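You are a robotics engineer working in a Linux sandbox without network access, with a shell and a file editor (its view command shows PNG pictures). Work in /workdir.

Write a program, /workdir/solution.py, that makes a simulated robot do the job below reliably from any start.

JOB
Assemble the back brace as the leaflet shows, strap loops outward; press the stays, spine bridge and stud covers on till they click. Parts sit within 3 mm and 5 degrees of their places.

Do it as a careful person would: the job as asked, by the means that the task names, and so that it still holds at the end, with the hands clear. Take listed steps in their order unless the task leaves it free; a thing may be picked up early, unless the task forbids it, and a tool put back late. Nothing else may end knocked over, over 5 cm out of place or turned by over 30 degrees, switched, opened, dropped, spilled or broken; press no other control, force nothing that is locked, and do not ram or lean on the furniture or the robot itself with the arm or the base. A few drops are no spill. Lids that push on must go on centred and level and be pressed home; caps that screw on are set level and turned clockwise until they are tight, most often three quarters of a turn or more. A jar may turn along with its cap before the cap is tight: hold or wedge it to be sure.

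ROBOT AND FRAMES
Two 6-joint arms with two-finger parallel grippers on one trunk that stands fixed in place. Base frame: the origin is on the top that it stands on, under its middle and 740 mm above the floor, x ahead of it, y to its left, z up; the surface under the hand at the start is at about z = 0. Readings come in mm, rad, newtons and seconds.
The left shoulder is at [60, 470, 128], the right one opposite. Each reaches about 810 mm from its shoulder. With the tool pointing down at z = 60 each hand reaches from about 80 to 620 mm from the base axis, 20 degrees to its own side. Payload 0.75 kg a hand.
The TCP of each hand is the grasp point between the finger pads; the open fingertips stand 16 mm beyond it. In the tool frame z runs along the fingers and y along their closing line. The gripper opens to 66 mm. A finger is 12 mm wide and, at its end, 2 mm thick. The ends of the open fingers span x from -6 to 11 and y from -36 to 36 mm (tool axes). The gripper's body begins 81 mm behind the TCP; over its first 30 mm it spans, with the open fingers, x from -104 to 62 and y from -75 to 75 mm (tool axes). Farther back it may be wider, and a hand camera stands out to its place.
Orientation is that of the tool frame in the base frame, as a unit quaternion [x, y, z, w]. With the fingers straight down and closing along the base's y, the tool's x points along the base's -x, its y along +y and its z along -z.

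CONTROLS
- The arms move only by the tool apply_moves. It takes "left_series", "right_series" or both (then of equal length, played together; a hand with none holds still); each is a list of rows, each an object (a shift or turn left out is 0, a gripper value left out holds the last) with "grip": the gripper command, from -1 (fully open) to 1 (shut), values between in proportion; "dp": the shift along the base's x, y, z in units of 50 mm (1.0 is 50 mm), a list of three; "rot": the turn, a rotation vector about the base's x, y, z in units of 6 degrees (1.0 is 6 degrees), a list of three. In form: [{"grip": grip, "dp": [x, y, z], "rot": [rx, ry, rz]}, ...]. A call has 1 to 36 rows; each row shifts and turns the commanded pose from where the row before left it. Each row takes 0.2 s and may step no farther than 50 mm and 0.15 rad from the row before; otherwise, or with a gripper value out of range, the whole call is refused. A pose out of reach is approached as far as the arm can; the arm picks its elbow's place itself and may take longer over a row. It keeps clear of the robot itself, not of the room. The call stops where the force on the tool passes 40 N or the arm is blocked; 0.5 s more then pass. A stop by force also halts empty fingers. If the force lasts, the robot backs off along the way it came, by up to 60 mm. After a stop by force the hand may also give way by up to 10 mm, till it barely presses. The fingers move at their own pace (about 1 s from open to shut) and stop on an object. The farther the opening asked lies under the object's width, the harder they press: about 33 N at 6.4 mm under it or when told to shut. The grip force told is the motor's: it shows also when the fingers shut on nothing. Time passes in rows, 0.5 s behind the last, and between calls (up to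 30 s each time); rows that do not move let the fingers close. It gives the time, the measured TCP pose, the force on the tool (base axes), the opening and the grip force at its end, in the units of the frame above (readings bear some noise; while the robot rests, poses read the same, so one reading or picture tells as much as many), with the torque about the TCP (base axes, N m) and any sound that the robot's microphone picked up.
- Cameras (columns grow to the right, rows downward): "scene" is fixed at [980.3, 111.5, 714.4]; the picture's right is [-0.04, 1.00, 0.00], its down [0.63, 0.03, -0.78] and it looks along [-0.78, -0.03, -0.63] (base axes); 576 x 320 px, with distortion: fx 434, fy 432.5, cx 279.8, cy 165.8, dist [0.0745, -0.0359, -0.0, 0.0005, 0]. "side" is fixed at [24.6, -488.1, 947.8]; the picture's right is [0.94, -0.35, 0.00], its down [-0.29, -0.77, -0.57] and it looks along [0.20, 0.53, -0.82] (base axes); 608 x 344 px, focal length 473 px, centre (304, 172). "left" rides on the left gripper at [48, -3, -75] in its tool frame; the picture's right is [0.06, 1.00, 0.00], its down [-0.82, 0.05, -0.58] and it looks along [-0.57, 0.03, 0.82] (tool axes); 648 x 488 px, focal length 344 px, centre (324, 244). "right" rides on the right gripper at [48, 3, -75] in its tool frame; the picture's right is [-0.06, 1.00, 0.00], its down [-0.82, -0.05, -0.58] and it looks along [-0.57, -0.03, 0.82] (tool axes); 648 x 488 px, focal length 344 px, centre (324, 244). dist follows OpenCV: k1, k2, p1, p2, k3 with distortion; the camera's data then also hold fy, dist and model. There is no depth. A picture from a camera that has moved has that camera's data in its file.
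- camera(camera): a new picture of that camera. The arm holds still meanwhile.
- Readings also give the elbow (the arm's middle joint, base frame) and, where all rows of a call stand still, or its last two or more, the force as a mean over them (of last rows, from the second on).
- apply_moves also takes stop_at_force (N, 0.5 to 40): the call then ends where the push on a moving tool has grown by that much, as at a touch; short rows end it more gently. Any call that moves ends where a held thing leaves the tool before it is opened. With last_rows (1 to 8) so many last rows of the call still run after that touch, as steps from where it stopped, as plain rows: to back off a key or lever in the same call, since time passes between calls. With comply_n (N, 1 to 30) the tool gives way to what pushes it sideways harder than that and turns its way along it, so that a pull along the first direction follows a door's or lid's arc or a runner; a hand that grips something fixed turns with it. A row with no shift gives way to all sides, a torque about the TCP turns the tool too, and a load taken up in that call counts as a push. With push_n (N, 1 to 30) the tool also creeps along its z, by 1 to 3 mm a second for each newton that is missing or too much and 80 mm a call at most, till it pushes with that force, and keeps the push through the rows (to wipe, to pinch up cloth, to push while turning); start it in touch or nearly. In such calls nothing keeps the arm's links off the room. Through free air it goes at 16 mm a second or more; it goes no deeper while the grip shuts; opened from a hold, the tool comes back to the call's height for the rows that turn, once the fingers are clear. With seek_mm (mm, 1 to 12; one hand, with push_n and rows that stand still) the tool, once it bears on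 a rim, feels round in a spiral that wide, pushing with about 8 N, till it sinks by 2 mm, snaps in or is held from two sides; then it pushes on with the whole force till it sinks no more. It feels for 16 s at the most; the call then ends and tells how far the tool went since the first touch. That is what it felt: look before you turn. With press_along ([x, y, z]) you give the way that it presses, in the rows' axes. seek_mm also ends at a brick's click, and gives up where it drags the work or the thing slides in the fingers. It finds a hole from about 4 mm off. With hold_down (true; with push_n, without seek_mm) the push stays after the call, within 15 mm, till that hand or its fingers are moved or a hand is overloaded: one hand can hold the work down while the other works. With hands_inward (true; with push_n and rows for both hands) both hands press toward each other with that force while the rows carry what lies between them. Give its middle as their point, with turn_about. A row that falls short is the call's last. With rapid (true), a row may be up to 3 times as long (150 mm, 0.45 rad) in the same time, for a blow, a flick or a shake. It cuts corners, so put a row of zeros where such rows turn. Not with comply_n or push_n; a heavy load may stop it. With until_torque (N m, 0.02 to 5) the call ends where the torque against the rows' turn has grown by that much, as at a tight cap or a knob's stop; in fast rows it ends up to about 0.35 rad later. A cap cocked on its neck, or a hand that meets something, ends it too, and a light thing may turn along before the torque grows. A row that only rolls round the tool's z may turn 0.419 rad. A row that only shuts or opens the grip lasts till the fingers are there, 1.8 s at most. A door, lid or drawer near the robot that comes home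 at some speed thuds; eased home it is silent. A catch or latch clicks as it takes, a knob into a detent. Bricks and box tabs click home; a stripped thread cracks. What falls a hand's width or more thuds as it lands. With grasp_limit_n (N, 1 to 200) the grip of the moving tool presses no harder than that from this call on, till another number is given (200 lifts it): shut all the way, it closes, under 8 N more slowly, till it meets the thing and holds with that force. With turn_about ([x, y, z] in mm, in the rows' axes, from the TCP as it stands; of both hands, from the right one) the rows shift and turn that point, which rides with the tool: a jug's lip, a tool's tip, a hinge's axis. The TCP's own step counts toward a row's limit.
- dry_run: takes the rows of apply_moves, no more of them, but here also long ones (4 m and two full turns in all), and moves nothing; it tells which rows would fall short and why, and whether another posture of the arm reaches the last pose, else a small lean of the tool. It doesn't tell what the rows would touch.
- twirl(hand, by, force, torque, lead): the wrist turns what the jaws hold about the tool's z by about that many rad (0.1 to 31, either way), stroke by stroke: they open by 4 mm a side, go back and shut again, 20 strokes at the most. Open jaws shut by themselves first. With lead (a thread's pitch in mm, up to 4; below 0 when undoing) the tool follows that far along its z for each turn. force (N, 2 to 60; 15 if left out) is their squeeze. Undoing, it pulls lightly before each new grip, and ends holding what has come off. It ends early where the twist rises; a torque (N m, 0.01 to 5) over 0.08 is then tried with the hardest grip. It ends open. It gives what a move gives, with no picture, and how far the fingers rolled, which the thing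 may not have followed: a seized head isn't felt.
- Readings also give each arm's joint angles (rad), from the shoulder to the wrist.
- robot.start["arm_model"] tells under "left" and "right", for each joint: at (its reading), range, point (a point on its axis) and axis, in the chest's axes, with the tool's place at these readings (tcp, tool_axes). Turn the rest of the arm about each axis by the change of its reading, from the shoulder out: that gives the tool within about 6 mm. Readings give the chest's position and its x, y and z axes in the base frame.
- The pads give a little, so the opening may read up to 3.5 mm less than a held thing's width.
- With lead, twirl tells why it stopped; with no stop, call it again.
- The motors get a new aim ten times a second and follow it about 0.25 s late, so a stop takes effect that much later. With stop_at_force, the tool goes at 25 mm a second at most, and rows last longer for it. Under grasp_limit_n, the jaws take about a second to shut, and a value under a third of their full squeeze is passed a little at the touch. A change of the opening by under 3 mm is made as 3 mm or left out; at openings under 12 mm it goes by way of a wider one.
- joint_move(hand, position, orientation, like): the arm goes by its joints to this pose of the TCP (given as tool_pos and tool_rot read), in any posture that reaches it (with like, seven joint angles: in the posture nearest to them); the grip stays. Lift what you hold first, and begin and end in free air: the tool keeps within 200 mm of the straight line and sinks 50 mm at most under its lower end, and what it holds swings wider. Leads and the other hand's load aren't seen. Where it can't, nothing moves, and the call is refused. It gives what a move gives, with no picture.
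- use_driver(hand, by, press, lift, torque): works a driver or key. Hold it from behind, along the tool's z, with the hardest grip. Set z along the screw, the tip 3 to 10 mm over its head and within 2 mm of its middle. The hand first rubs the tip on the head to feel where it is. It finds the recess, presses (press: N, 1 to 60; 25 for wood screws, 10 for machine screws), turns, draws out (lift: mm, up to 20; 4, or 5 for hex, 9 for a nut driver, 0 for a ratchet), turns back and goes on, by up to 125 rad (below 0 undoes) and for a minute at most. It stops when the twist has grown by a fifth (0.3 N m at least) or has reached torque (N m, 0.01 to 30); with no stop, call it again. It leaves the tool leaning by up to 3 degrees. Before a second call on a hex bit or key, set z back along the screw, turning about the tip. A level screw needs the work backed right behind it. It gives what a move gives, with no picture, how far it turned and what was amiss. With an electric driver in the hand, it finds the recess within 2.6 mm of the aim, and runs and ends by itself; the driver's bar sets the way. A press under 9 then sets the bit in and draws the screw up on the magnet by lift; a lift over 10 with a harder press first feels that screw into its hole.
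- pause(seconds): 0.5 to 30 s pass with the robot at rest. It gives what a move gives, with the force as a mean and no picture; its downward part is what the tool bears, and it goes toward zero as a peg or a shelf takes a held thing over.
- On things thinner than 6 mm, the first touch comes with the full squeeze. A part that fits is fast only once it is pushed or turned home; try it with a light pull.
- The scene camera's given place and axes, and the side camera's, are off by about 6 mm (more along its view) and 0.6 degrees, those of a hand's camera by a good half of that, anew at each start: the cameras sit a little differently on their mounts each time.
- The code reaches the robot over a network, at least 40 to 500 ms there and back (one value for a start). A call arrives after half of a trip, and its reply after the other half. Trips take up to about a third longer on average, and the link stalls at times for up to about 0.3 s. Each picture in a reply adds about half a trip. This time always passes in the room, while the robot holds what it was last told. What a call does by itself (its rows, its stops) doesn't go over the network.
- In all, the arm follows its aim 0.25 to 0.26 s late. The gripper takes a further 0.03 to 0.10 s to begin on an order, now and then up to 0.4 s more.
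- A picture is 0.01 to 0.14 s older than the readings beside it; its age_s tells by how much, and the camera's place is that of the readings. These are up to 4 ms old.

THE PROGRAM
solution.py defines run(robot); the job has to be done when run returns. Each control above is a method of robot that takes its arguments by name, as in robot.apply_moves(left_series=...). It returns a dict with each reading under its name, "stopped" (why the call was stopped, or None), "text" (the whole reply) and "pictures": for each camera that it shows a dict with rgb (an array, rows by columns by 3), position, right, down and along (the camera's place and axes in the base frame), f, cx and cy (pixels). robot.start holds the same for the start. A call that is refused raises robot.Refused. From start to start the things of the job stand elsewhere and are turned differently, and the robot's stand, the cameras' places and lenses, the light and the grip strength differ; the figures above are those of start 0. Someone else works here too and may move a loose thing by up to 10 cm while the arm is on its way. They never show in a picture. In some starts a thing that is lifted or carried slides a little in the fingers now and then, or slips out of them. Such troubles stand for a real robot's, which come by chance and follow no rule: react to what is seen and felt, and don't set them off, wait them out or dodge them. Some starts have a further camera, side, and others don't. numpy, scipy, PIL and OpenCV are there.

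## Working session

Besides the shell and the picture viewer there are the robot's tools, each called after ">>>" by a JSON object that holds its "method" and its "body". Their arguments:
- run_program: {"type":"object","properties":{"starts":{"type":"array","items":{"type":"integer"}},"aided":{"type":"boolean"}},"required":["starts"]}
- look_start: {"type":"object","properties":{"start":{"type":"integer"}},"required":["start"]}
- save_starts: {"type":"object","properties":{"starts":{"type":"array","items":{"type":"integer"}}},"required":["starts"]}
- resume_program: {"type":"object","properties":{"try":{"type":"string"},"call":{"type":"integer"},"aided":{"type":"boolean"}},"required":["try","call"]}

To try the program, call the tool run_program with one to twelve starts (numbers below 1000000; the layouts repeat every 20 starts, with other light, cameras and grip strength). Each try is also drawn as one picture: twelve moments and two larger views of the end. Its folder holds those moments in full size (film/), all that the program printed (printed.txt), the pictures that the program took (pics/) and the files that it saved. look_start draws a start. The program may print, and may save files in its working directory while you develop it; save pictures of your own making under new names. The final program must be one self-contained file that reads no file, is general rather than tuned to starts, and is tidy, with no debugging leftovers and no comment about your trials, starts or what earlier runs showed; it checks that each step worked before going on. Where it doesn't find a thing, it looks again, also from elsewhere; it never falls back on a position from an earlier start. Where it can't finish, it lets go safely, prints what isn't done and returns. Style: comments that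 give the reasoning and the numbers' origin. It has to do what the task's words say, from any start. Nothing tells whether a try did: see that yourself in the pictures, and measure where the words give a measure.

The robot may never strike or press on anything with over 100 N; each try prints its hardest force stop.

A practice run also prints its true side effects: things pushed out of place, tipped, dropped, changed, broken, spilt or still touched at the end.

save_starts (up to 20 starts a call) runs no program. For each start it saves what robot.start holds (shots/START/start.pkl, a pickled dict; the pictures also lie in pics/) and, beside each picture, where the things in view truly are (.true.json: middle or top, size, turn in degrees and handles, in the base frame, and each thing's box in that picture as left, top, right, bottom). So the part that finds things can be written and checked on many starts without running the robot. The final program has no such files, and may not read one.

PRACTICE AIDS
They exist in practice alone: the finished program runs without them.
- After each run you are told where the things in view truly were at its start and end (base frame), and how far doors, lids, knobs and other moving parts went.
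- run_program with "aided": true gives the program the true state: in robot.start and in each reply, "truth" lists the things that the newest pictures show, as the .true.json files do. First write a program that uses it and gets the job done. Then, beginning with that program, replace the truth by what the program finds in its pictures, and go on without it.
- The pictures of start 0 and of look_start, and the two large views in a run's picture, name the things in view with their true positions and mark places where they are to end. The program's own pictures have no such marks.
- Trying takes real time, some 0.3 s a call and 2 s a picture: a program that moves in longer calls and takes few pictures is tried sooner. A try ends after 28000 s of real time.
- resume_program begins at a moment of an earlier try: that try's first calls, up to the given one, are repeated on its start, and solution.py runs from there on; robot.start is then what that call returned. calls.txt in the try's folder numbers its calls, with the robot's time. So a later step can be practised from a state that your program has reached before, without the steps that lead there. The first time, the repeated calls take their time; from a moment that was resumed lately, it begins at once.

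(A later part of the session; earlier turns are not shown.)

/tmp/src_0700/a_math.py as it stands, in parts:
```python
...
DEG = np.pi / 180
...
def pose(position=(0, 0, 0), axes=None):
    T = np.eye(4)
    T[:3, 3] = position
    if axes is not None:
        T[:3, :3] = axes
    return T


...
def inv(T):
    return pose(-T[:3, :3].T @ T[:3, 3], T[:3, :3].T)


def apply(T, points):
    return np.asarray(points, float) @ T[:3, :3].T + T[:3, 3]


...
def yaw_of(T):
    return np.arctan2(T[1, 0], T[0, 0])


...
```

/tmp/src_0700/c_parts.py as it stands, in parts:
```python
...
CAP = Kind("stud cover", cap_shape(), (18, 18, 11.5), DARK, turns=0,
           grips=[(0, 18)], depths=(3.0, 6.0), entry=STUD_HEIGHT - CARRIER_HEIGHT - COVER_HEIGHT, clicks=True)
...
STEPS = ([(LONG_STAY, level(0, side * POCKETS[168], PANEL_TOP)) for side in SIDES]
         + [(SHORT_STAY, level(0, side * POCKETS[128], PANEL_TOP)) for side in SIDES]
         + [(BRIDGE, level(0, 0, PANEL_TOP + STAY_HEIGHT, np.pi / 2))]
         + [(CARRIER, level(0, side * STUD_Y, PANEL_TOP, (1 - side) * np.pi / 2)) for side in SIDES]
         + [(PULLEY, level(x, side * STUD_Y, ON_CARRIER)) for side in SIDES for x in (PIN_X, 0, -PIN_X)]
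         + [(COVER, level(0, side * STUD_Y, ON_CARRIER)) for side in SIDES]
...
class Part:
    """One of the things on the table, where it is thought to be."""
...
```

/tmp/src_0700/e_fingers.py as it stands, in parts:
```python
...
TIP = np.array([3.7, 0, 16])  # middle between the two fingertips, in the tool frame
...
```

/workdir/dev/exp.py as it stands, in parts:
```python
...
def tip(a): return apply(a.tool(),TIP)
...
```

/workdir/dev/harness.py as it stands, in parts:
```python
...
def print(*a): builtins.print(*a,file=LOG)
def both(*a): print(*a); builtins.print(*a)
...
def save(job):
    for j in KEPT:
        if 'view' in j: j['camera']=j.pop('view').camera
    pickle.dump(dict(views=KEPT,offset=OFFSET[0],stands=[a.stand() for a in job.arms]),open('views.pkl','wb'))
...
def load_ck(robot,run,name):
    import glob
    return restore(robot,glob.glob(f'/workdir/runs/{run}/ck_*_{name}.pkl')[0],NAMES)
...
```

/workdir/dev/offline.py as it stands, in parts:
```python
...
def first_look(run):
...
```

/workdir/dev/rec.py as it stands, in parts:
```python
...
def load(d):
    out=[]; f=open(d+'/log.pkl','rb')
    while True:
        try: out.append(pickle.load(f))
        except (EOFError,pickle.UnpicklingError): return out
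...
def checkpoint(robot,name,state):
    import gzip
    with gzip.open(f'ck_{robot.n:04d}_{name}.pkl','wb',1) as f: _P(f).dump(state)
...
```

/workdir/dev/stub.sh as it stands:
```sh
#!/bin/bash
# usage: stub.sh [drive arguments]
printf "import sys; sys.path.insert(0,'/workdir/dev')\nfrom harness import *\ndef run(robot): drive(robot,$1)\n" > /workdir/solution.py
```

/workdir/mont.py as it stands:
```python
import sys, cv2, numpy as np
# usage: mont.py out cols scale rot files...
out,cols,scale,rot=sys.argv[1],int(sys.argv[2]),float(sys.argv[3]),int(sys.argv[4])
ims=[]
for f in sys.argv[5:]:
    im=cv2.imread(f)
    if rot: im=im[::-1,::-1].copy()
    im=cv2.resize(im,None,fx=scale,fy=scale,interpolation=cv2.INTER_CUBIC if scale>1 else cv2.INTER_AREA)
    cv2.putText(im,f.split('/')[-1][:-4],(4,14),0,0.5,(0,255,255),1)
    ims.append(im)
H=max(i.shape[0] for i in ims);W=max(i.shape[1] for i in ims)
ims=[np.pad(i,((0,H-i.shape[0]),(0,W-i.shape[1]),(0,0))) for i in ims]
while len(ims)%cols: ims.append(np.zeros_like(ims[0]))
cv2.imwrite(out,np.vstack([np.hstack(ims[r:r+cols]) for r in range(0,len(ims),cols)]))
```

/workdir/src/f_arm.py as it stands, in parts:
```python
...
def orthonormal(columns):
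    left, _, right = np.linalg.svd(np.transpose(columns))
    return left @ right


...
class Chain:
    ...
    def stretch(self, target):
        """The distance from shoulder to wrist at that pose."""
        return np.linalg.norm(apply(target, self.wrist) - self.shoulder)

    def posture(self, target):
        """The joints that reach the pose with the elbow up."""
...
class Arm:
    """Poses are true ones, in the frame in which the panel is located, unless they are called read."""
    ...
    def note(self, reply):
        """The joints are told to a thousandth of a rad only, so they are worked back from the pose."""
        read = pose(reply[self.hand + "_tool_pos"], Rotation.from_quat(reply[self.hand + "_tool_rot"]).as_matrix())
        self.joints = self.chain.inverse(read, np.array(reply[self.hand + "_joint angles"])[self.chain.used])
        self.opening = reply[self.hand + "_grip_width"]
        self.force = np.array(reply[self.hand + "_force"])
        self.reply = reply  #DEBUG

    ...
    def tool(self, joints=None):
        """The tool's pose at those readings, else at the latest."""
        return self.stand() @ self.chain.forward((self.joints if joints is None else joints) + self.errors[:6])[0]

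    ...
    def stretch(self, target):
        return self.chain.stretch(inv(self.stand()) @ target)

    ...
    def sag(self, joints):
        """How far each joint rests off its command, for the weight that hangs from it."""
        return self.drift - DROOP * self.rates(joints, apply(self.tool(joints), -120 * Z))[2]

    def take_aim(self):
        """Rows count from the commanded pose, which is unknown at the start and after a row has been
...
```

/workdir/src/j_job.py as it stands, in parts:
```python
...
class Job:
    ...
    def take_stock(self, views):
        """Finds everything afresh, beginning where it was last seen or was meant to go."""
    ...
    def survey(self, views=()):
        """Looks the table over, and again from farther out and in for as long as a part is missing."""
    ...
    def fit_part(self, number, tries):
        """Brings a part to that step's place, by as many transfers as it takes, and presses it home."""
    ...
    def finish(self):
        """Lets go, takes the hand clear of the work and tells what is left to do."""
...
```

```bash
cd /workdir; cat dev/rec.py dev/core.py; cat dev/build.py
```

```text
import pickle, numpy as np
from scipy.spatial.transform import Rotation as Rot
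class Rec:
    """records every call (without pixels) to log.pkl"""
    def __init__(s,robot):
        s._r=robot; s.start=robot.start; s.Refused=robot.Refused; s._f=open('log.pkl','wb'); s.n=0
        s._put('start',{},robot.start)
    def _put(s,name,kw,r):
        r=dict(r); r['pictures']={c:{k:v for k,v in p.items() if k!='rgb'} for c,p in r.get('pictures',{}).items()}
        pickle.dump((name,kw,r),s._f); s._f.flush()
    def __getattr__(s,name):
        f=getattr(s._r,name)
        def call(**kw):
            s.n+=1
            r=f(**kw); s._put(name,kw,r); return r
        return call
def load(d):
    out=[]; f=open(d+'/log.pkl','rb')
    while True:
        try: out.append(pickle.load(f))
        except (EOFError,pickle.UnpicklingError): return out
DOWN=np.array([[-1.,0,0],[0,1,0],[0,0,-1]])
def ori(yaw=0,pitch=0,roll=0):
    return Rot.from_euler('ZYX',[yaw,-pitch,roll],degrees=True).as_matrix()@DOWN
class Simple:
    def __init__(s,robot):
        s.robot=Rec(robot); s.r=robot.start
        s.cmd={h:s.pose(h) for h in('left','right')}; s.yaw={'left':[0,0,0],'right':[0,0,0]}
    def pose(s,h): return np.array(s.r[h+'_tool_pos']),Rot.from_quat(s.r[h+'_tool_rot']).as_matrix()
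    def go(s,h,p,ypr=None,grip=None,step=30,**kw):
        p0,R0=s.cmd[h]; y0=np.array(s.yaw[h],float); y1=y0 if ypr is None else np.array(ypr,float)
        d=np.array(p)-p0
        n=int(max(1,np.ceil(np.linalg.norm(d)/step),np.ceil(np.linalg.norm(y1-y0)/7)))
        rows=[]
        for i in range(n):
            R=ori(*(y0+(y1-y0)*(i+1)/n)); w=Rot.from_matrix(R@R0.T).as_rotvec(); R0=R
            rows.append({'dp':list(d/n/50),'rot':list(w/np.radians(6))})
            if grip is not None: rows[-1]['grip']=grip
        s.r=s.robot.apply_moves(**{h+'_series':rows},**kw); s.cmd[h]=(np.array(p,float),R0); s.yaw[h]=y1
        if s.r['stopped']: print('STOP',s.r['stopped'])
        return s.r
    def grip(s,h,g):
        s.r=s.robot.apply_moves(**{h+'_series':[{'grip':g}]}); return s.r
    def pic(s,h): return s.robot.camera(camera=h)['pictures'][h]
class _P(pickle.Pickler):
    def persistent_id(s,o):
        if isinstance(o,Rec): return 'robot'
        if o is Rec.shapes.get(id(o),(None,))[0] and o is not None: return Rec.shapes[id(o)][1]
Rec.shapes={}
def checkpoint(robot,name,state):
    import gzip
    with gzip.open(f'ck_{robot.n:04d}_{name}.pkl','wb',1) as f: _P(f).dump(state)
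def restore(robot,path,names={}):
    class U(pickle.Unpickler):
        def persistent_load(s,p): return robot if p=='robot' else names[p]
    robot.n=int(path.split('ck_')[1][:4])
    import gzip
    return U(gzip.open(path,'rb')).load()
import json
import glob,os
for _f in [os.path.basename(p)[:-3] for p in sorted(glob.glob('/workdir/src/*.py'))]: exec(compile(open(f'/workdir/src/{_f}.py').read(),f'/workdir/src/{_f}.py','exec'))
def loadview(path):
    j=json.load(open(path[:-4]+'.json')); j['rgb']=cv2.imread(path)[:,:,::-1].copy()
    U,_,V=np.linalg.svd(np.array([j['right'],j['down'],j['along']]).T)
    v=View(j,pose(j['position'],U@V)); v.path=path; return v
def draw(view,fits,s=2):
    im=cv2.resize(view.rgb[:,:,::-1],None,fx=s,fy=s,interpolation=cv2.INTER_CUBIC)
    im[~cv2.resize(view.free.astype(np.uint8),None,fx=s,fy=s,interpolation=cv2.INTER_NEAREST).astype(bool),0]+=40
    for f in fits:
        if not f.count: continue
        k=0
        for v,e in f.sets:
            if v is view:
                for p,m in zip(e.pixel,f.miss[k:k+len(e)]):
                    cv2.circle(im,tuple(int(round(a)) for a in((p+0.5)*s-0.5)*16),16,(0,255,0) if abs(m)<0.6 else (255,255,0) if abs(m)<1.2 else (0,0,255),-1,cv2.LINE_AA,4)
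            k+=len(e)
    return im
def nominal_mount(h):
    s=1 if h=='left' else -1
    return pose((47.9,-3*s,-74.5),rot(Z*-s*3.45*DEG)@rot(Y*-35*DEG)@np.array([[0,-1,0],[1,0,0],[0,0,1.]]))
def fit_mount(views,h,opening=66.):
    M=nominal_mount(h); vs=[]
    import copy
    for v in views: u=copy.copy(v); u.camera=np.eye(4); vs.append(u)
    # tool pose in the camera frame
    T=inv(M); A=np.eye(6); t=T[:3,3]; A[:3,3:]=-np.array([[0,-t[2],t[1]],[t[2],0,-t[0]],[-t[1],t[0],0]])
    f=Fit(vs,[(finger_shape(opening),np.eye(4))],T,A@spread(2.2,2.2,4.5,.35,.35,.35)@A.T)
    return inv(f.pose),f
import pickle
def loadviews(d):
    D=pickle.load(open(f'/workdir/runs/{d}/views.pkl','rb')); out=[]
    for j in D['views']:
        if j['rgb'].ndim<3: j['rgb']=cv2.imdecode(j['rgb'],1)
        v=View(j,j['camera']); v.free=np.unpackbits(j['free']).reshape(v.free.shape).astype(bool); v.hand=j['hand']; v.joints=j['joints']; v.opening=j['opening']; out.append(v)
    return out,D
def topdown(views,z,x0=-380,x1=200,y0=-620,y1=620,s=1.0):
    """rows: x from far to near; columns: y from left to right (robot's view)"""
    xs=np.arange(x1,x0,-s); ys=np.arange(y1,y0,-s)
    P=np.stack([*np.meshgrid(xs,ys,indexing='ij'),np.full((len(xs),len(ys)),float(z))],-1)
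    best=np.zeros(P.shape[:2]); im=np.zeros(P.shape,np.uint8)
    for v in views:
        px=v.project(P); d=P-v.camera[:3,3]; r=np.linalg.norm(d,axis=-1)
        w=v.shows(px)*(d@v.camera[:3,2]>20)*(-d[...,2]/r)**3
        c=cv2.remap(v.rgb,px.astype(np.float32),None,cv2.INTER_LINEAR)
        m=w>best; im[m]=c[m]; best[m]=w[m]
    return im[:,:,::-1].copy()
def grid(im,x0,x1,y0,y1,s,step=20):
    for x in range(int(np.ceil(x0/step)*step),int(x1),step):
        r=int(round((x1-x)/s)); im[r,::4]=(255,0,0); cv2.putText(im,str(x),(1,r-2),0,.35,(200,0,0))
    for y in range(int(np.ceil(y0/step)*step)+step,int(y1),step):
        c=int(round((y1-y)/s)); im[::4,c]=(255,0,0); cv2.putText(im,str(y),(c+1,10),0,.35,(200,0,0))
    return im
import glob,re,sys
parts=[''.join(l for l in open(p) if '#DEBUG' not in l).strip('\n') for p in sorted(glob.glob('/workdir/src/*.py'))]
text=parts[0]+'\n\n'+'\n\n\n'.join(parts[1:])+'\n'
text=re.sub(r'\n{4,}','\n\n\n',text)
compile(text,'solution.py','exec')
open(sys.argv[1] if len(sys.argv)>1 else '/workdir/solution.py','w').write(text)
print(len(text.splitlines()),'lines; longest',max(map(len,text.splitlines())),'debug' in text.lower())
```

```bash
cd /workdir; cat > dev/mkck.py <<'E'
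# python dev/mkck.py RUN : calibration of a built run, replayed from its pics -> runs/RUN/ck_0000_s0.pkl
import sys; sys.path.insert(0,'/workdir/dev')
from offline import *
run=sys.argv[1]
job,vs=first_look(run)
job.take_stock(vs)
class R(Rec):
    def __init__(s): s.n=0
r=R(); job.robot=r
for a in job.arms: a.robot=r
os.chdir(f'/workdir/runs/{run}'); checkpoint(r,'s0',job)
for a in job.arms: print(a.hand,(a.errors[:6]/DEG).round(2),a.errors[6:9])
E
time python dev/mkck.py 044_start109
cat > /tmp/a.py <<'E'
import sys; sys.path.insert(0,'/workdir/dev')
from harness import *
class R: n=0
job=load_ck(R(),'044_start109','s0'); a=job.arms[1]
for p in job.loose:
    if p.kind.upright is CAP: print(p.pose[:3,3])
for n in (1181,1220,1315,1354,1394,1435,1477,1516,1558,1600,1640,1674):
    try: j=json.load(open(f'/workdir/runs/044_start109/pics/{n}_right.json'))
    except Exception as e: print(n,e); continue
    T=pose(j['position'],orthonormal([j[k] for k in('right','down','along')]))@inv(a.read_mount)
    q=a.chain.posture(T); print(n,T[:3,3].round(),q.round(2),round(a.chain.stretch(T)),a.tool(q)[:3,3].round(),round(yaw_of(a.tool(q))/DEG),a.tool(q)[:3,2])
print(a.chain.range, a.chain.at, a.chain.shoulder)
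E
python /tmp/a.py; ls runs/044_start109/pics | sort -n | grep png | tail -40 | tr '\n' ' '
```

```text
   stock 19 of 19 [('pley', -295, -33, 0, 0), ('pley', -301, -145, 0, 0), ('pley', -237, -84, 0, 0), ('pley', -169, -114, 9, 0), ('sver', -128, 222, 9, 0), ('sver', -133, 285, 9, 0), ('sver', -98, 294, 9, 0), ('sdge', -155, 0, 16, 0), ('pley', -120, -170, 8, 0), ('pley', -188, -177, 9, 0), ('stay', 25, 234, 16, 0), ('ltay', 25, 278, 17, 0), ('ltay', 24, 366, 17, 0), ('stay', 25, 322, 17, 0), ('sver', -128, 383, 9, 0), ('pver', -30, -255, 8, 0), ('pver', 25, -346, 17, 0), ('pier', -14, -182, 15, 5), ('pier', 25, 175, 16, 0)]
left [-0.    0.45 -0.07 -1.19  3.1  -0.38] [  4.24 -23.11   0.35]
right [ 0.    0.34 -0.06 -0.75  1.37  3.22] [22.91 -6.8  -1.05]
[-127.99  222.28    8.74]
[-133.09  285.29    8.67]
[-98.11 294.3    8.56]
[-127.6   382.53    8.69]
1181 [ 308. -137.  208.] [ 0.89  0.1   1.52  0.1   1.4  -0.69] 479 [-70. -96. 206.] -93 [ 0.    0.13 -0.99]
1220 [ 298. -130.  207.] [ 0.92  0.1   1.53  0.09  1.38 -0.67] 476 [-80. -89. 205.] -93 [ 0.01  0.13 -0.99]
1315 [ 308. -134.  207.] [ 0.89  0.11  1.52  0.1   1.39 -0.7 ] 479 [-70. -93. 205.] -93 [ 0.    0.13 -0.99]
1354 [ 294. -123.  209.] [ 0.94  0.11  1.51  0.09  1.38 -0.64] 479 [-83. -82. 206.] -93 [ 0.01  0.13 -0.99]
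1394 [ 283. -151.  209.] [ 0.91  0.01  1.64  0.09  1.36 -0.67] 455 [ -95. -110.  206.] -93 [ 0.01  0.14 -0.99]
1435 [ 297. -129.  209.] [ 0.92  0.09  1.53  0.1   1.38 -0.66] 477 [-81. -88. 206.] -93 [ 0.01  0.14 -0.99]
1477 [ 304. -121.  209.] [ 0.92  0.13  1.48  0.09  1.39 -0.66] 485 [-74. -80. 207.] -93 [ 0.01  0.14 -0.99]
1516 [ 274. -123.  206.] [ 0.98  0.07  1.56  0.09  1.37 -0.61] 469 [-104.  -83.  203.] -93 [ 0.    0.13 -0.99]
1558 [ 272. -130.  209.] [ 0.97  0.05  1.59  0.09  1.37 -0.61] 465 [-106.  -89.  207.] -93 [ 0.    0.13 -0.99]
1600 [ 293. -129.  210.] [ 0.93  0.09  1.53  0.09  1.38 -0.64] 475 [-85. -88. 207.] -93 [ 0.01  0.14 -0.99]
1640 [ 276. -133.  210.] [ 0.96  0.05  1.59  0.09  1.38 -0.62] 466 [-102.  -93.  207.] -93 [ 0.01  0.13 -0.99]
1674 [Errno 2] No such file or directory: '/workdir/runs/044_start109/pics/1674_right.json'
[[-3.05  3.05]
 [-1.82  1.22]
 [ 0.03  3.11]
 [-3.05  3.05]
 [-1.83  2.2 ]
 [-3.05  3.05]] [ 0.67 -0.04  1.53  0.    1.67  0.66] [  59.9 -470.   127.9]
1608_right.png 1611_left.png 1613_left.png 1615_left.png 1617_left.png 1619_left.png 1622_right.png 1640_right.png 1642_right.png 1644_right.png 1646_right.png 1648_right.png 1651_left.png 1653_left.png 1655_left.png 1657_left.png 1659_left.png 1662_right.png 1683_right.png 1685_right.png 1687_right.png 1689_right.png 1691_right.png 1694_left.png 1696_left.png 1698_left.png 1700_left.png 1702_left.png 1705_right.png 1723_right.png 1725_right.png 1727_right.png 1729_right.png 1731_right.png 1734_left.png 1736_left.png 1738_left.png 1740_left.png 1742_left.png 1745_right.png 
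real	0m48.437s
user	0m58.015s
sys	0m0.889s
```

```bash
cd /workdir; sed -i 's/for n in (1181.*/for n in (1181,1622,1662,1705,1745):/' /tmp/a.py; python /tmp/a.py; python mont.py /tmp/m.png 2 1 0 runs/044_start109/pics/{1622,1662,1705,1745}_right.png
```

```text
[-127.99  222.28    8.74]
[-133.09  285.29    8.67]
[-98.11 294.3    8.56]
[-127.6   382.53    8.69]
1181 [ 308. -137.  208.] [ 0.89  0.1   1.52  0.1   1.4  -0.69] 479 [-70. -96. 206.] -93 [ 0.    0.13 -0.99]
1622 [128.  14.  83.] [1.42 0.62 1.14 0.04 1.52 0.06] 540 [-247.   54.   81.] -105 [-0.05 -0.16 -0.99]
1662 [129.  12.  87.] [1.41 0.61 1.14 0.04 1.54 0.05] 540 [-247.   52.   85.] -105 [-0.04 -0.17 -0.98]
1705 [125. -14.  88.] [ 1.43  0.3   1.66 -0.01  0.99  0.1 ] 451 [-251.   26.   85.] -106 [ 0.04  0.16 -0.99]
1745 [126.  -1.  86.] [1.42 0.44 1.43 0.02 1.25 0.07] 495 [-249.   39.   84.] -106 [-0. -0. -1.]
[[-3.05  3.05]
 [-1.82  1.22]
 [ 0.03  3.11]
 [-3.05  3.05]
 [-1.83  2.2 ]
 [-3.05  3.05]] [ 0.67 -0.04  1.53  0.    1.67  0.66] [  59.9 -470.   127.9]
```

View /tmp/m.png

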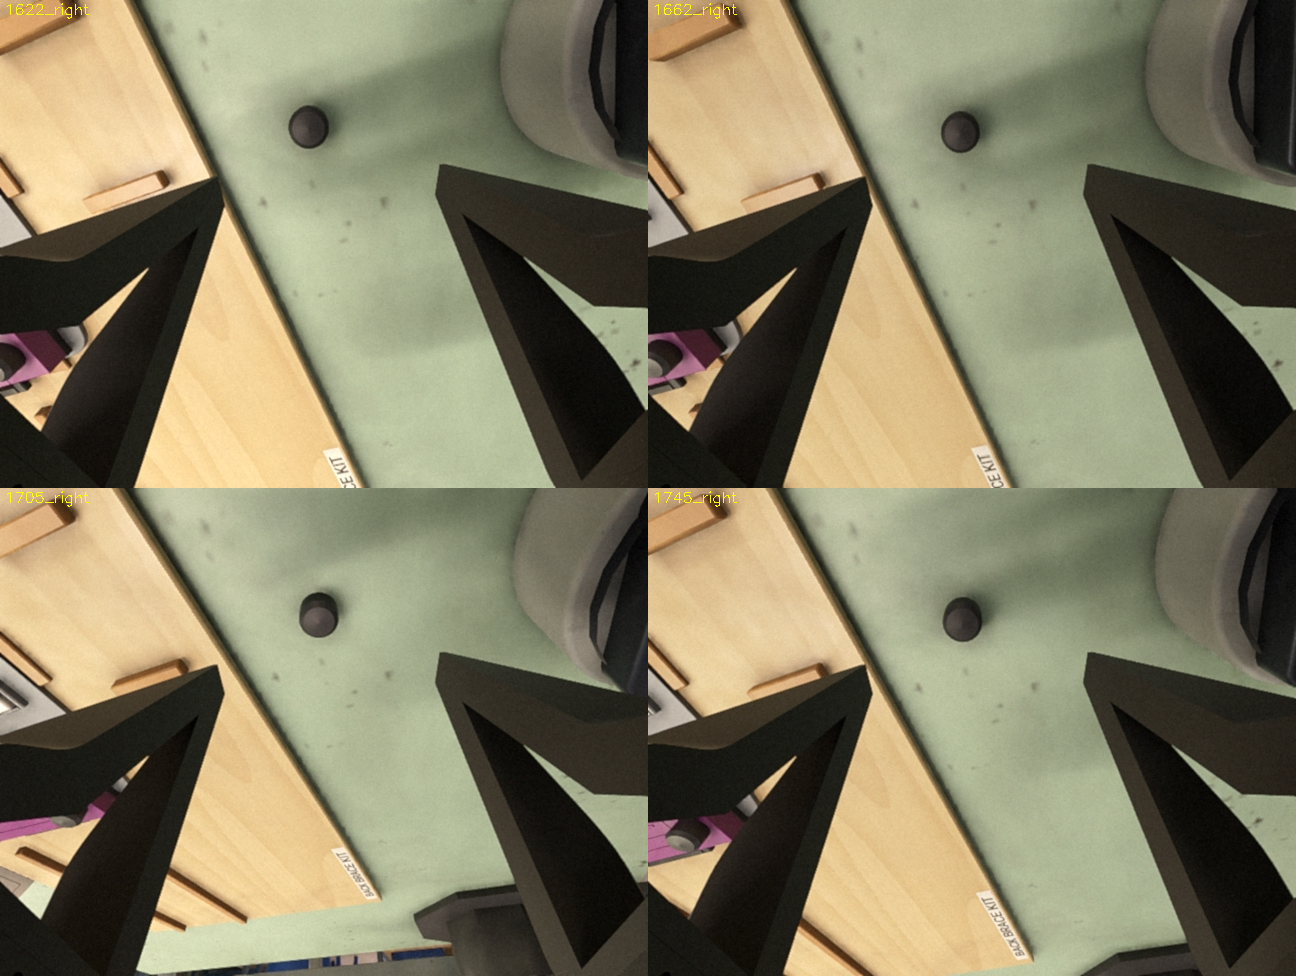

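```bash
cd /workdir; cat > solution.py <<'E'
import sys; sys.path.insert(0,'/workdir/dev')
from harness import *
def run(robot):
    job=load_ck(Rec(robot),'044_start109','s0'); job.robot.n=1672
    for a in job.arms: a.note(robot.start); a.take_aim()
    job.busy=job.arms[1]
    job.loose=[]; job.fitted={n:Part(STEPS[n][0],STEPS[n][1]) for n in range(18)}
    job.survey()
    rows=Arm.rows
    def traced(self,r):
        out=rows(self,r)
        print('     rows',len(r),'tip',tip(self).round(1),'cmd',apply(self.tool(self.command+self.sag(self.command)),TIP).round(1),self.force.round(),out['text'].split('\n')[0][:300] if 0 else '', [l for l in out['text'].split('\n') if ':' not in l[:22] or 'reach' in l or 'clear' in l])
        return out
    Arm.rows=traced
    try: job.fit_part(18,0)
    except Trouble as e: both(e)
    Arm.rows=rows
    job.finish(); save(job)
E
sed -n '1,8p' runs/044_start109/calls.txt
```

```text
1 1.0 s joint_move
2 2.0 s joint_move
3 5.4 s apply_moves
4 7.5 s apply_moves
5 11.1 s apply_moves
6 11.3 s camera
7 16.8 s apply_moves
8 17.0 s camera
```

>>> {"method": "resume_program", "body": {"try": "044_start109", "call": 1671}}

```text
start 109: the program ran to its end; ended at 2813 s after 80 calls; force stops 0; side effects: none; picture: runs/046_start109/film.png
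truly, at the start (base frame, mm): pulley carrier middle [367.0, -219.0, 23.0], turned 84.0 degrees; lace pulley middle [143.0, -129.0, 4.0], turned -14.0 degrees; lace pulley middle [211.0, -159.0, 13.0], turned -27.0 degrees; lace pulley middle [84.0, -77.0, 4.0], turned -124.0 degrees; pulley cover middle [350.0, -300.0, 16.0], turned 99.0 degrees; pulley carrier middle [405.0, 122.0, 24.0], turned -90.0 degrees; lace pulley middle [192.0, -222.0, 13.0], turned -170.0 degrees; lace pulley middle [79.0, -189.0, 4.0], turned -179.0 degrees; lace pulley middle [260.0, -215.0, 13.0], turned 126.0 degrees; pulley cover middle [405.0, -390.0, 24.0], turned -90.0 degrees; short stay middle [405.0, 276.0, 21.0], turned -90.0 degrees; long stay middle [405.0, 320.0, 21.0], turned -90.0 degrees; long stay middle [405.0, 232.0, 21.0], turned -90.0 degrees; short stay middle [405.0, 188.0, 21.0], turned -90.0 degrees; stud cover middle [247.0, 240.0, 15.0], turned 53.0 degrees; stud cover middle [253.0, 337.0, 15.0], turned -30.0 degrees
truly, at the end (base frame, mm): pulley carrier middle [382.0, -143.0, 20.0], turned -90.0 degrees; lace pulley middle [382.0, 46.0, 22.0], turned 32.0 degrees; lace pulley middle [351.0, 46.0, 22.0], turned -42.0 degrees; lace pulley middle [413.0, 46.0, 22.0], turned -2.0 degrees; pulley cover middle [381.0, 45.0, 25.0], turned -90.0 degrees; pulley carrier middle [382.0, 54.0, 20.0], turned 90.0 degrees; lace pulley middle [351.0, -135.0, 22.0], turned 162.0 degrees; lace pulley middle [413.0, -135.0, 22.0], turned 120.0 degrees; pulley cover middle [381.0, -134.0, 25.0], turned -90.0 degrees; short stay middle [381.0, 4.0, 17.0], turned -90.0 degrees; long stay middle [381.0, -28.0, 17.0], turned -90.0 degrees; long stay middle [381.0,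 -60.0, 17.0], turned -90.0 degrees; short stay middle [381.0, -92.0, 17.0], turned 90.0 degrees; stud cover middle [321.0, -134.0, 38.0], turned 9.0 degrees; stud cover middle [441.0, 46.0, 38.0], turned 15.0 degrees; stud cover middle [441.0, -134.0, 38.0], turned -144.0 degrees
The brace is assembled.
```

```bash
cd /workdir; cut -c1-250 runs/046_start109/log.txt | head -70
```

```text
   stock 1 of 1 [('sver', -245, 36, 0, 0)]
18 stud cover [-245.   36.   -0.] ('right', (0, 3.0, 0, 0), 3.0, True)
     rows 16 tip [-150.8  465.7  244.5] cmd [-152.2  465.9  243.5] [ 3. -0.  2.]  ["left joints allow a turn about the tool's z of: [2.967, -2.967]"]
     rows 20 tip [-245.3   36.2   69.8] cmd [-246.4   38.5   68. ] [ 0. -6. -1.]  ["right joints allow a turn about the tool's z of: [2.967, -2.967]"]
   lying #10 68 0.88 0.78 [ 0.5  0.1 -0.   0.  -0.1  0. ] z -0.0
     rows 2 tip [-244.5   37.2   54.8] cmd [-243.8   33.1   48.3] [-0.  1.  3.]  ["right joints allow a turn about the tool's z of: [2.967, -2.967]"]
     rows 4 tip [-244.8   36.6   27.2] cmd [-245.3   32.8   22.2] [1. 1. 3.]  ["right joints allow a turn about the tool's z of: [2.967, -2.967]"]
     rows 1 tip [-245.2   36.5   26. ] cmd [-243.7   34.3   28.4] [ 0.  4. -0.]  ["right joints allow a turn about the tool's z of: [2.967, -2.967]"]
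     rows 5 tip [-245.4   35.7   12.8] cmd [-244.    32.3    6.2] [0. 3. 2.]  ["right joints allow a turn about the tool's z of: [2.967, -2.967]"]
     rows 3 tip [-245.5   35.7    9.3] cmd [-243.6   32.7    3.5] [-0.  0.  2.]  ["right joints allow a turn about the tool's z of: [2.967, -2.967]"]
     rows 3 tip [-245.2   36.5    6.6] cmd [-243.6   33.1    1.4] [0. 1. 2.]  ["right joints allow a turn about the tool's z of: [2.967, -2.967]"]
     rows 2 tip [-245.1   36.8    4.9] cmd [-243.6   33.1   -0.4] [0. 0. 2.]  ["right joints allow a turn about the tool's z of: [2.967, -2.967]"]
     rows 2 tip [-245.3   36.6    2.9] cmd [-243.6   32.9   -2.3] [0. 2. 1.]  ["right joints allow a turn about the tool's z of: [2.967, -2.967]"]
   down @1706 z 2.9 F [0. 2. 1.] w 29.5 [ 0.6 -0.1  0.1]   
     rows 1 tip [-244.6   36.5    2.5] cmd [-243.6   32.9   -2.3] [ 0. -0.  4.]  ["right joints allow a turn about the tool's z of: [2.967, -2.967]"]
   shut @1707 z 2.5 F [ 0. -0.  4.] w 16.5    
     rows 5 tip [-244.5   36.8   51.8] cmd [-243.7   39.3   61.8] [-0. -0. -3.]  ["right joints allow a turn about the tool's z of: [2.967, -2.967]"]
     rows 20 tip [-62.3 -88.8  65.1] cmd [-60.3 -92.1  69.3] [3. 6. 0.]  ["right joints allow a turn about the tool's z of: [3.142, -2.793]"]
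   held #11 40 0.68 0.4 [-1.   0.5 -0.9 -0.1  6.5  0. ] z 62.0
   panel #11 60 0.85 0.83 [ 1.   0.3  0.  -0.   0.   0.1] z 0.0
     rows 2 tip [-58.9 -89.   69.2] cmd [-58.1 -91.8  71.4] [ 3.  6. -0.]  ["right joints allow a turn about the tool's z of: [3.142, -2.793]"]
     rows 5 tip [-57.7 -89.5  55. ] cmd [-58.8 -93.   48.8] [2. 1. 3.]  ["right joints allow a turn about the tool's z of: [3.142, -2.793]"]
     rows 4 tip [-57.5 -89.3  52.3] cmd [-61.4 -91.2  46.3] [1. 0. 2.]  ["right joints allow a turn about the tool's z of: [3.142, -2.793]"]
     rows 3 tip [-58.1 -89.7  50.2] cmd [-61.6 -91.4  44. ] [0. 0. 3.]  ["right joints allow a turn about the tool's z of: [3.142, -2.793]"]
     rows 3 tip [-58.8 -90.3  47.3] cmd [-60.1 -92.4  41.6] [1. 2. 2.]  ["right joints allow a turn about the tool's z of: [3.142, -2.793]"]
     rows 2 tip [-58.6 -90.4  45.2] cmd [-60.  -91.9  39.7] [-1. -0.  2.]  ["right joints allow a turn about the tool's z of: [3.142, -2.793]"]
     rows 3 tip [-57.8 -89.7  43.3] cmd [-59.5 -91.6  37.7] [0. 0. 2.]  ["right joints allow a turn about the tool's z of: [3.142, -2.793]"]
     rows 3 tip [-57.5 -89.   41.6] cmd [-60.9 -90.6  35.7] [1. 1. 2.]  ["right joints allow a turn about the tool's z of: [3.142, -2.793]"]
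     rows 3 tip [-57.8 -89.2  40. ] cmd [-59.7 -92.   33.8] [-1. -0.  4.]  ["right joints allow a turn about the tool's z of: [3.142, -2.793]"]
     rows 3 tip [-58.5 -89.6  37.7] cmd [-60.  -92.1  31.8] [-0.  0.  2.]  ["right joints allow a turn about the tool's z of: [3.142, -2.793]"]
     rows 3 tip [-58.4 -89.5  35.9] cmd [-60.2 -91.9  29.5] [0. 0. 4.]  ["right joints allow a turn about the tool's z of: [3.142, -2.793]"]
   lowered 0.5 @1721 z 35.9 F [0. 0. 4.] w 16.5    [[-0.3,0.2,-7.9],[-0.6,-0.5,-6.2],[-0.3,-0.3,-4.6],[0.5,0.1,-2.3],[0.4,0.0,-0.5]]
     rows 2 tip [-58.5 -89.5  35.9] cmd [-58.5 -89.6  35.9] [ 1. -0.  2.]  ["right joints allow a turn about the tool's z of: [3.142, -2.793]"]
     rows 1 tip [-58.6 -89.4  36. ] cmd [-58.5 -89.6  35.9] [1. 1. 1.]  ["right joints allow a turn about the tool's z of: [3.142, -2.793]"]
     rows 4 tip [-59.1 -90.7  69. ] cmd [-56.7 -87.5  76.5] [-0. -0. -3.]  ["right joints allow a turn about the tool's z of: [3.142, -2.793]"]
     rows 1 tip [-58.9 -90.1  70.5] cmd [-56.8 -87.7  76.4] [ 0.  0. -3.]  ["right joints allow a turn about the tool's z of: [3.142, -2.793]"]
   seated #12 72 0.85 0.73 [-0.1  0.2  0.3 -0.  -0.   0. ] z 32.3
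     rows 5 tip [-58.5 -90.6  74.4] cmd [-58.9 -87.7  73.2] [-2. -5. -1.]  ["right joints allow a turn about the tool's z of: [2.967, -3.142]"]
     rows 1 tip [-58.4 -90.4  74.5] cmd [-58.9 -87.8  73.1] [-2. -5. -1.]  ["right joints allow a turn about the tool's z of: [2.967, -3.142]"]
     rows 1 tip [-58.8 -89.   74.4] cmd [-60.1 -91.1  70.2] [1. 2. 2.]  ["right joints allow a turn about the tool's z of: [2.967, -2.967]"]
     rows 4 tip [-58.7 -90.1  59.6] cmd [-59.9 -92.9  53.1] [1. 0. 2.]  ["right joints allow a turn about the tool's z of: [2.967, -3.142]"]
     rows 3 tip [-59.1 -90.5  56.2] cmd [-60.5 -92.5  50.5] [0. 0. 1.]  ["right joints allow a turn about the tool's z of: [2.967, -3.142]"]
     rows 3 tip [-58.6 -90.   54.2] cmd [-60.3 -92.2  48.3] [1. 0. 1.]  ["right joints allow a turn about the tool's z of: [2.967, -3.142]"]
     rows 3 tip [-58.6 -89.6  51.9] cmd [-60.3 -92.2  46. ] [0. 1. 2.]  ["right joints allow a turn about the tool's z of: [2.967, -3.142]"]
     rows 3 tip [-58.9 -90.1  49.9] cmd [-60.6 -92.3  43.6] [-0.  1.  2.]  ["right joints allow a turn about the tool's z of: [2.967, -3.142]"]
     rows 3 tip [-58.9 -90.1  47.8] cmd [-60.4 -92.2  41.6] [0. 0. 2.]  ["right joints allow a turn about the tool's z of: [2.967, -3.142]"]
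     rows 3 tip [-58.3 -89.3  45.7] cmd [-60.4 -92.1  39.6] [-0.  0.  3.]  ["right joints allow a turn about the tool's z of: [2.967, -3.142]"]
     rows 3 tip [-58.5 -89.2  44.2] cmd [-60.6 -92.4  37.6] [1. 2. 7.]  ["right joints allow a turn about the tool's z of: [2.967, -3.142]"]
     rows 3 tip [-58.2 -88.9  44.1] cmd [-61.  -92.6  35.7] [ 1.  0. 10.]  ["right joints allow a turn about the tool's z of: [2.967, -3.142]"]
     rows 3 tip [-58.2 -88.9  44. ] cmd [-61.3 -93.1  33.7] [ 1.  1. 14.]  ["right joints allow a turn about the tool's z of: [2.967, -3.142]"]
     rows 3 tip [-58.2 -88.7  44. ] cmd [-61.7 -93.5  31.7] [-0.  1. 14.]  ["right joints allow a turn about the tool's z of: [2.967, -3.142]"]
   touch right (0, 12.5, 0, 0) 0.5 @1740 z 44.0 F [-0.  1. 14.] w 0.0    [[0.1,0.3,-4.3],[-0.5,-0.5,-2.2],[-0.3,-0.6,-0.7],[-0.6,-0.9,-0.6],[-0.6,-1.0,-0.5],[-0.5,-1.1,-0.5]]
     rows 2 tip [-58.4 -89.   44. ] cmd [-62.3 -93.9  32.2] [-1. -2.  9.]  ["right joints allow a turn about the tool's z of: [2.967, -3.142]"]
     rows 3 tip [-58.6 -88.9  43.9] cmd [-64.1 -96.3  26.8] [ 1.  1. 16.]  ["right joints allow a turn about the tool's z of: [2.967, -3.142]"]
     rows 3 tip [-58.6 -88.8  43.8] cmd [-65.2 -97.9  23. ] [ 1.  0. 20.]  ["right joints allow a turn about the tool's z of: [2.967, -3.142]"]
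     rows 3 tip [-58.6 -88.7  43.7] cmd [-66.2 -99.6  19.5] [ 1. -0. 22.]  ["right joints allow a turn about the tool's z of: [2.967, -3.142]"]
     rows 3 tip [-58.5 -88.8  43.6] cmd [ -67.5 -101.5   15.5] [ 0. -1. 26.]  ["right joints allow a turn about the tool's z of: [2.967, -3.142]"]
     rows 2 tip [-58.4 -88.9  42.7] cmd [ -68.1 -102.4   11.9] [-2. -3. 27.]  ["right joints allow a turn about the tool's z of: [2.967, -3.142]"]
   pushed @1746 z 42.7 F [-2. -3. 27.] w 0.0 [-0.4 -0.9  0.8]  snap [[-1.0,-2.0,9.0,0.1,0.2,0.0],[1.0,1.0,16.0,0.4,0.2,0.1],[1.0,0.0,20.0,0.4,0.1,0.2],[1.0,-0.0,22.0,0.4,0.0,0.3],[0.0,-1.0,26.0,0.3,0.1,0.4],[-2.0,-3.0,27.0,0.1,0.2,1.4]]
     rows 6 tip [-58.3 -89.   43.2] cmd [-58.4 -89.   42.6] [-2. -2.  0.]  ["right joints allow a turn about the tool's z of: [2.967, -3.142]"]
     rows 4 tip [-57.8 -89.2  67.5] cmd [-56.6 -86.9  76.4] [-0. -0. -3.]  ["right joints allow a turn about the tool's z of: [2.967, -3.142]"]
The brace is assembled.
```

```bash
cd /workdir; for r in runs/04[14]_start*; do echo == $r; cat $r/printed.txt | cut -c1-110 | uniq -c; grep joint_move $r/calls.txt | tr '\n' ';'; echo; done
```

```text
== runs/041_start101
      1 The brace is assembled.
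1 0.9 s joint_move;2 1.8 s joint_move;
== runs/041_start103
      1 Trouble in step 14: the right arm was stopped: stopped in row 7 (right hand): the held thing left the tool; th
      1 Trouble in step 14: the right arm was stopped: stopped in row 8 (right hand): the held thing left the tool; th
      1 Trouble in step 18: the left arm is not where it was sent.
      1 The brace is assembled.
1 1.1 s joint_move;2 2.5 s joint_move;644 1266.8 s joint_move;684 1349.8 s joint_move;988 1911.7 s joint_move;
== runs/041_start104
      1 Trouble in step 2: the long stay would not go on.
      1 Trouble in step 2: the right arm was stopped: stopped in row 2 (right hand): the force on the tool passed its 
      1 Trouble in step 2: the right arm was stopped: stopped in row 5 (right hand): the force on the tool passed its 
      1 Trouble in step 2: the right arm was stopped: stopped in row 2 (right hand): the force on the tool passed its 
      1 Trouble in step 2: the long stay does not sit at its place.
      1 Trouble in step 2: the right arm was stopped: stopped in row 2 (right hand): the force on the tool passed its 
      1 Trouble in step 2: the long stay is no longer where it was.
      1 Trouble in step 2: the right arm was stopped: stopped in row 2 (right hand): the force on the tool passed its 
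      2 Trouble in step 2: the long stay is no longer where it was.
      1 Trouble in step 2: the long stay does not sit at its place.
      1 Trouble in step 2: the right arm was stopped: stopped in row 5 (right hand): the force on the tool passed its 
      1 Giving up: step 2 failed 12 times.
      1 Not fitted: long stay (step 2), short stay (step 3), short stay (step 4), spine bridge (step 5), pulley carrie
1 1.1 s joint_move;2 2.5 s joint_move;426 792.7 s joint_move;510 938.4 s joint_move;591 1075.0 s joint_move;728 1321.9 s joint_move;909 1642.9 s joint_move;1104 2103.3 s joint_move;
== runs/041_start106
      1 The brace is assembled.
1 0.9 s joint_move;2 1.7 s joint_move;
== runs/041_start110
      1 Trouble in step 6: the left arm was stopped: stopped in row 4 (left hand): the held thing left the tool; the c
      1 Trouble in step 14: the fingers met something on the way down to the pulley cover.
      1 The brace is assembled.
1 1.1 s joint_move;2 2.2 s joint_move;342 605.0 s joint_move;
== runs/044_start100
      1 Trouble in step 8: the pulley is not between the fingers.
      1 The brace is assembled.
1 1.0 s joint_move;2 2.0 s joint_move;
== runs/044_start102
      1 Trouble in step 18: the right arm is not where it was sent.
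      1 The brace is assembled.
1 0.9 s joint_move;2 2.0 s joint_move;908 1495.8 s joint_move;
== runs/044_start105
      1 Trouble in step 14: the pulley cover does not sit at its place.
      1 The brace is assembled.
1 0.9 s joint_move;2 1.9 s joint_move;
== runs/044_start107
      1 Trouble in step 2: the long stay did not click.
      2 Trouble in step 5: the left arm is not where it was sent.
      7 Trouble in step 5: the spine bridge does not sit at its place.
      1 The brace is assembled.
1 0.9 s joint_move;2 1.8 s joint_move;443 697.1 s joint_move;487 765.3 s joint_move;
== runs/044_start108
      1 Trouble in step 4: the left arm is not where it was sent.
      1 Trouble in step 6: the left arm was stopped: stopped in row 5 (left hand): the held thing left the tool; the c
      1 Trouble in step 14: the right arm was stopped: stopped in row 5 (right hand): the held thing left the tool; th
      1 The brace is assembled.
1 1.2 s joint_move;2 2.5 s joint_move;272 553.0 s joint_move;384 758.5 s joint_move;705 1368.9 s joint_move;
== runs/044_start109
      1 Trouble in step 3: the left arm is not where it was sent.
      2 Trouble in step 6: the pulley carrier lies otherwise than it seemed to.
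      2 Trouble in step 18: the fingers met something on the way down to the stud cover.
     12 Trouble in step 19: the fingers met something on the way down to the stud cover.
      1 Giving up: step 19 failed 12 times.
      1 Not fitted: stud cover (step 19).
1 1.0 s joint_move;2 2.0 s joint_move;254 443.4 s joint_move;
== runs/044_start124
      1 Trouble in step 18: the fingers met something on the way down to the stud cover.
      1 The brace is assembled.
1 1.1 s joint_move;2 2.5 s joint_move;
```

```bash
cd /workdir; dev/stub.sh "until=5"
```

```text
(no output)
```

>>> {"method": "run_program", "body": {"starts": [107,108], "aided": true}}

```text
start 107: the program ran to its end; ended at 629 s after 376 calls; force stops 0; side effects: none; picture: runs/047_start107/film.png
truly, at the start (base frame, mm): pulley carrier middle [391.0, -184.0, 24.0], turned -100.0 degrees; lace pulley middle [145.0, 42.0, 4.0], turned 142.0 degrees; lace pulley middle [189.0, -110.0, 13.0], turned -91.0 degrees; lace pulley middle [97.0, -42.0, 4.0], turned 175.0 degrees; pulley cover middle [405.0, -265.0, 24.0], turned -90.0 degrees; pulley carrier middle [405.0, 172.0, 24.0], turned -90.0 degrees; lace pulley middle [157.0, -182.0, 4.0], turned -41.0 degrees; lace pulley middle [148.0, -45.0, 4.0], turned -64.0 degrees; lace pulley middle [146.0, -279.0, 4.0], turned -109.0 degrees; pulley cover middle [482.0, -333.0, 13.0], turned -103.0 degrees; short stay middle [405.0, 326.0, 21.0], turned -90.0 degrees; long stay middle [405.0, 370.0, 21.0], turned -90.0 degrees; long stay middle [405.0, 282.0, 21.0], turned -90.0 degrees; short stay middle [405.0, 238.0, 21.0], turned -90.0 degrees; stud cover middle [269.0, 290.0, 15.0], turned -83.0 degrees; stud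 cover middle [262.0, 244.0, 15.0], turned -99.0 degrees
truly, at the end (base frame, mm): pulley carrier middle [391.0, -184.0, 24.0], turned -100.0 degrees; lace pulley middle [145.0, 42.0, 4.0], turned 142.0 degrees; lace pulley middle [189.0, -110.0, 13.0], turned -91.0 degrees; lace pulley middle [97.0, -42.0, 4.0], turned 175.0 degrees; pulley cover middle [405.0, -265.0, 24.0], turned -90.0 degrees; pulley carrier middle [405.0, 172.0, 24.0], turned -90.0 degrees; lace pulley middle [157.0, -182.0, 4.0], turned -41.0 degrees; lace pulley middle [148.0, -45.0, 4.0], turned -64.0 degrees; lace pulley middle [146.0, -279.0, 4.0], turned -109.0 degrees; pulley cover middle [482.0, -333.0, 13.0], turned -103.0 degrees; short stay middle [381.0, 53.0, 17.0], turned -90.0 degrees; long stay middle [381.0, 21.0, 17.0], turned -90.0 degrees; long stay middle [381.0, -11.0, 17.0], turned -90.0 degrees; short stay middle [381.0, -43.0, 17.0], turned -90.0 degrees; stud cover middle [269.0, 290.0, 15.0], turned -83.0 degrees; stud cover middle [262.0, 244.0, 15.0], turned -99.0 degrees
Step 5: the left arm is not where it was sent.
Not fitted: pulley carrier (step 6), pulley carrier (step 7), pulley (
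done 5 cpu 59 MB 335

start 108: the program ran to its end; ended at 657 s after 322 calls; force stops 0; side effects: none; picture: runs/047_start108/film.png
truly, at the start (base frame, mm): pulley carrier middle [405.0, -128.0, 24.0], turned -90.0 degrees; lace pulley middle [221.0, -227.0, 13.0], turned 121.0 degrees; lace pulley middle [150.0, -22.0, 4.0], turned 154.0 degrees; lace pulley middle [166.0, 21.0, 4.0], turned -87.0 degrees; pulley cover middle [358.0, -212.0, 16.0], turned -70.0 degrees; pulley carrier middle [405.0, 222.0, 24.0], turned -90.0 degrees; lace pulley middle [117.0, 91.0, 4.0], turned 178.0 degrees; lace pulley middle [230.0, -98.0, 13.0], turned 38.0 degrees; lace pulley middle [189.0, -181.0, 13.0], turned -23.0 degrees; pulley cover middle [481.0, -249.0, 21.0], turned 11.0 degrees; short stay middle [405.0, 376.0, 21.0], turned -90.0 degrees; long stay middle [405.0, 420.0, 21.0], turned -90.0 degrees; long stay middle [405.0, 332.0, 21.0], turned -90.0 degrees; short stay middle [405.0, 288.0, 21.0], turned -90.0 degrees; stud cover middle [188.0, 281.0, 15.0], turned -122.0 degrees; stud cover middle [273.0, 435.0, 15.0], turned 86.0 degrees
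truly, at the end (base frame, mm): pulley carrier middle [405.0, -128.0, 24.0], turned -90.0 degrees; lace pulley middle [221.0, -227.0, 13.0], turned 121.0 degrees; lace pulley middle [150.0, -22.0, 4.0], turned 154.0 degrees; lace pulley middle [166.0, 21.0, 4.0], turned -87.0 degrees; pulley cover middle [358.0, -212.0, 16.0], turned -70.0 degrees; pulley carrier middle [405.0, 222.0, 24.0], turned -90.0 degrees; lace pulley middle [117.0, 91.0, 4.0], turned 178.0 degrees; lace pulley middle [230.0, -98.0, 13.0], turned 38.0 degrees; lace pulley middle [189.0, -181.0, 13.0], turned -23.0 degrees; pulley cover middle [481.0, -249.0, 21.0], turned 11.0 degrees; short stay middle [381.0, 103.0, 17.0], turned -90.0 degrees; long stay middle [381.0, 71.0, 17.0], turned -90.0 degrees; long stay middle [381.0, 39.0, 17.0], turned -90.0 degrees; short stay middle [381.0, 7.0, 17.0], turned -90.0 degrees; stud cover middle [188.0, 281.0, 15.0], turned -122.0 degrees; stud cover middle [273.0, 435.0, 15.0], turned 86.0 degrees
Not fitted: pulley carrier (step 6), pulley carrier (step 7), pulley (
done 5 cpu 60 MB 334
```

```bash
cd /workdir; grep -n -A40 "^4 spine" runs/047_start107/log.txt | cut -c1-420
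```

```text
43:4 spine bridge [-155.   -0.   16.] ('left', (-30, 2.5, 0, 10), 3.7, True)
44-   lying #36 186 0.99 1.0 [-0.4  0.3  0.8 -0.   0.2  0. ] z 17.0
45-   down @284 z 20.5 F [-0. -0.  2.] w 42.4 [-0.6 -0.5 -0. ]   
46-   shut @285 z 19.7 F [0. 0. 5.] w 29.6    
47-   held #37 159 0.98 0.98 [ 0.   0.   0.  -0.2 -0.7 -0.5] z 55.4
48-   panel #37 175 0.95 0.91 [ 0.3 -0.4 -0.1 -0.   0.  -0. ] z -0.1
49-   lowered 1.1 @302 z 25.2 F [-2.  3. 14.] w 29.6    [[-0.2,-1.1,-10.0],[-0.4,-0.7,-9.5],[-0.3,-0.8,-5.6],[-0.3,-0.4,-3.2],[-0.3,-0.0,-1.7],[-0.5,0.1,-1.4],[-0.5,0.0,-1.2],[-0.5,0.1,-1.1]]
50-   seated #38 187 0.98 0.95 [-0.2 -0.3  1.6  0.   0.1  0. ] z 22.6
51-   lag @320 14 [-2.  4.  8.]
52-   touch left (0, 10.0, 0, 18) 1.4 @320 z 33.0 F [-2.  4.  8.] w 22.0    [[0.4,-0.5,-2.2],[-0.6,-0.1,-1.5],[-0.7,0.2,-1.4],[-0.7,0.3,-1.5],[-0.7,0.4,-1.4]]
53-   lag @321 25 [-0. -2.  9.]
54-Step 5: the left arm is not where it was sent.
55-   stock 15 of 15 [('sdge', 1, -1, 22, 0)]
56-   seated #49 150 1.0 1.0 [ 0.5  0.7  0.9  0.1 -0.2 -0.1] z 22.5
57-   touch left (0, 10.0, 0, 18) 1.2 @365 z 32.8 F [ 3. -3.  9.] w 22.4    [[-0.9,0.2,-4.1],[-1.2,0.5,-3.3],[-1.3,0.5,-1.6],[-1.5,1.0,-1.4],[-1.6,1.1,-1.3],[-1.5,1.2,-1.2]]
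58-   pushed @370 z 31.8 F [-3. -2. 25.] w 22.0 [-0.9 -0.3 -0.5]  snap [[0.0,-4.0,11.0,0.7,-0.8,-0.1],[0.0,-4.0,15.0,0.7,-0.9,-0.1],[-1.0,-2.0,18.0,0.8,-1.1,-0.1],[-1.0,-5.0,24.0,0.9,-1.2,0.3],[-3.0,-2.0,25.0,0.9,-1.4,1.0]]
59-   lag @372 15 [-0. -0. -3.]
60-Not fitted: pulley carrier (step 6), pulley carrier (step 7), pulley (step 8), pulley (step 9), pulley (step 10), pulley (step 11), pulley (step 12), pulley (step 13), pulley cover (step 14), pulley cover (step 15), stud cover (step 16), stud cover (step 17), stud cover (step 18), stud cover (step 19).
61-done 5 cpu 59 MB 335
```

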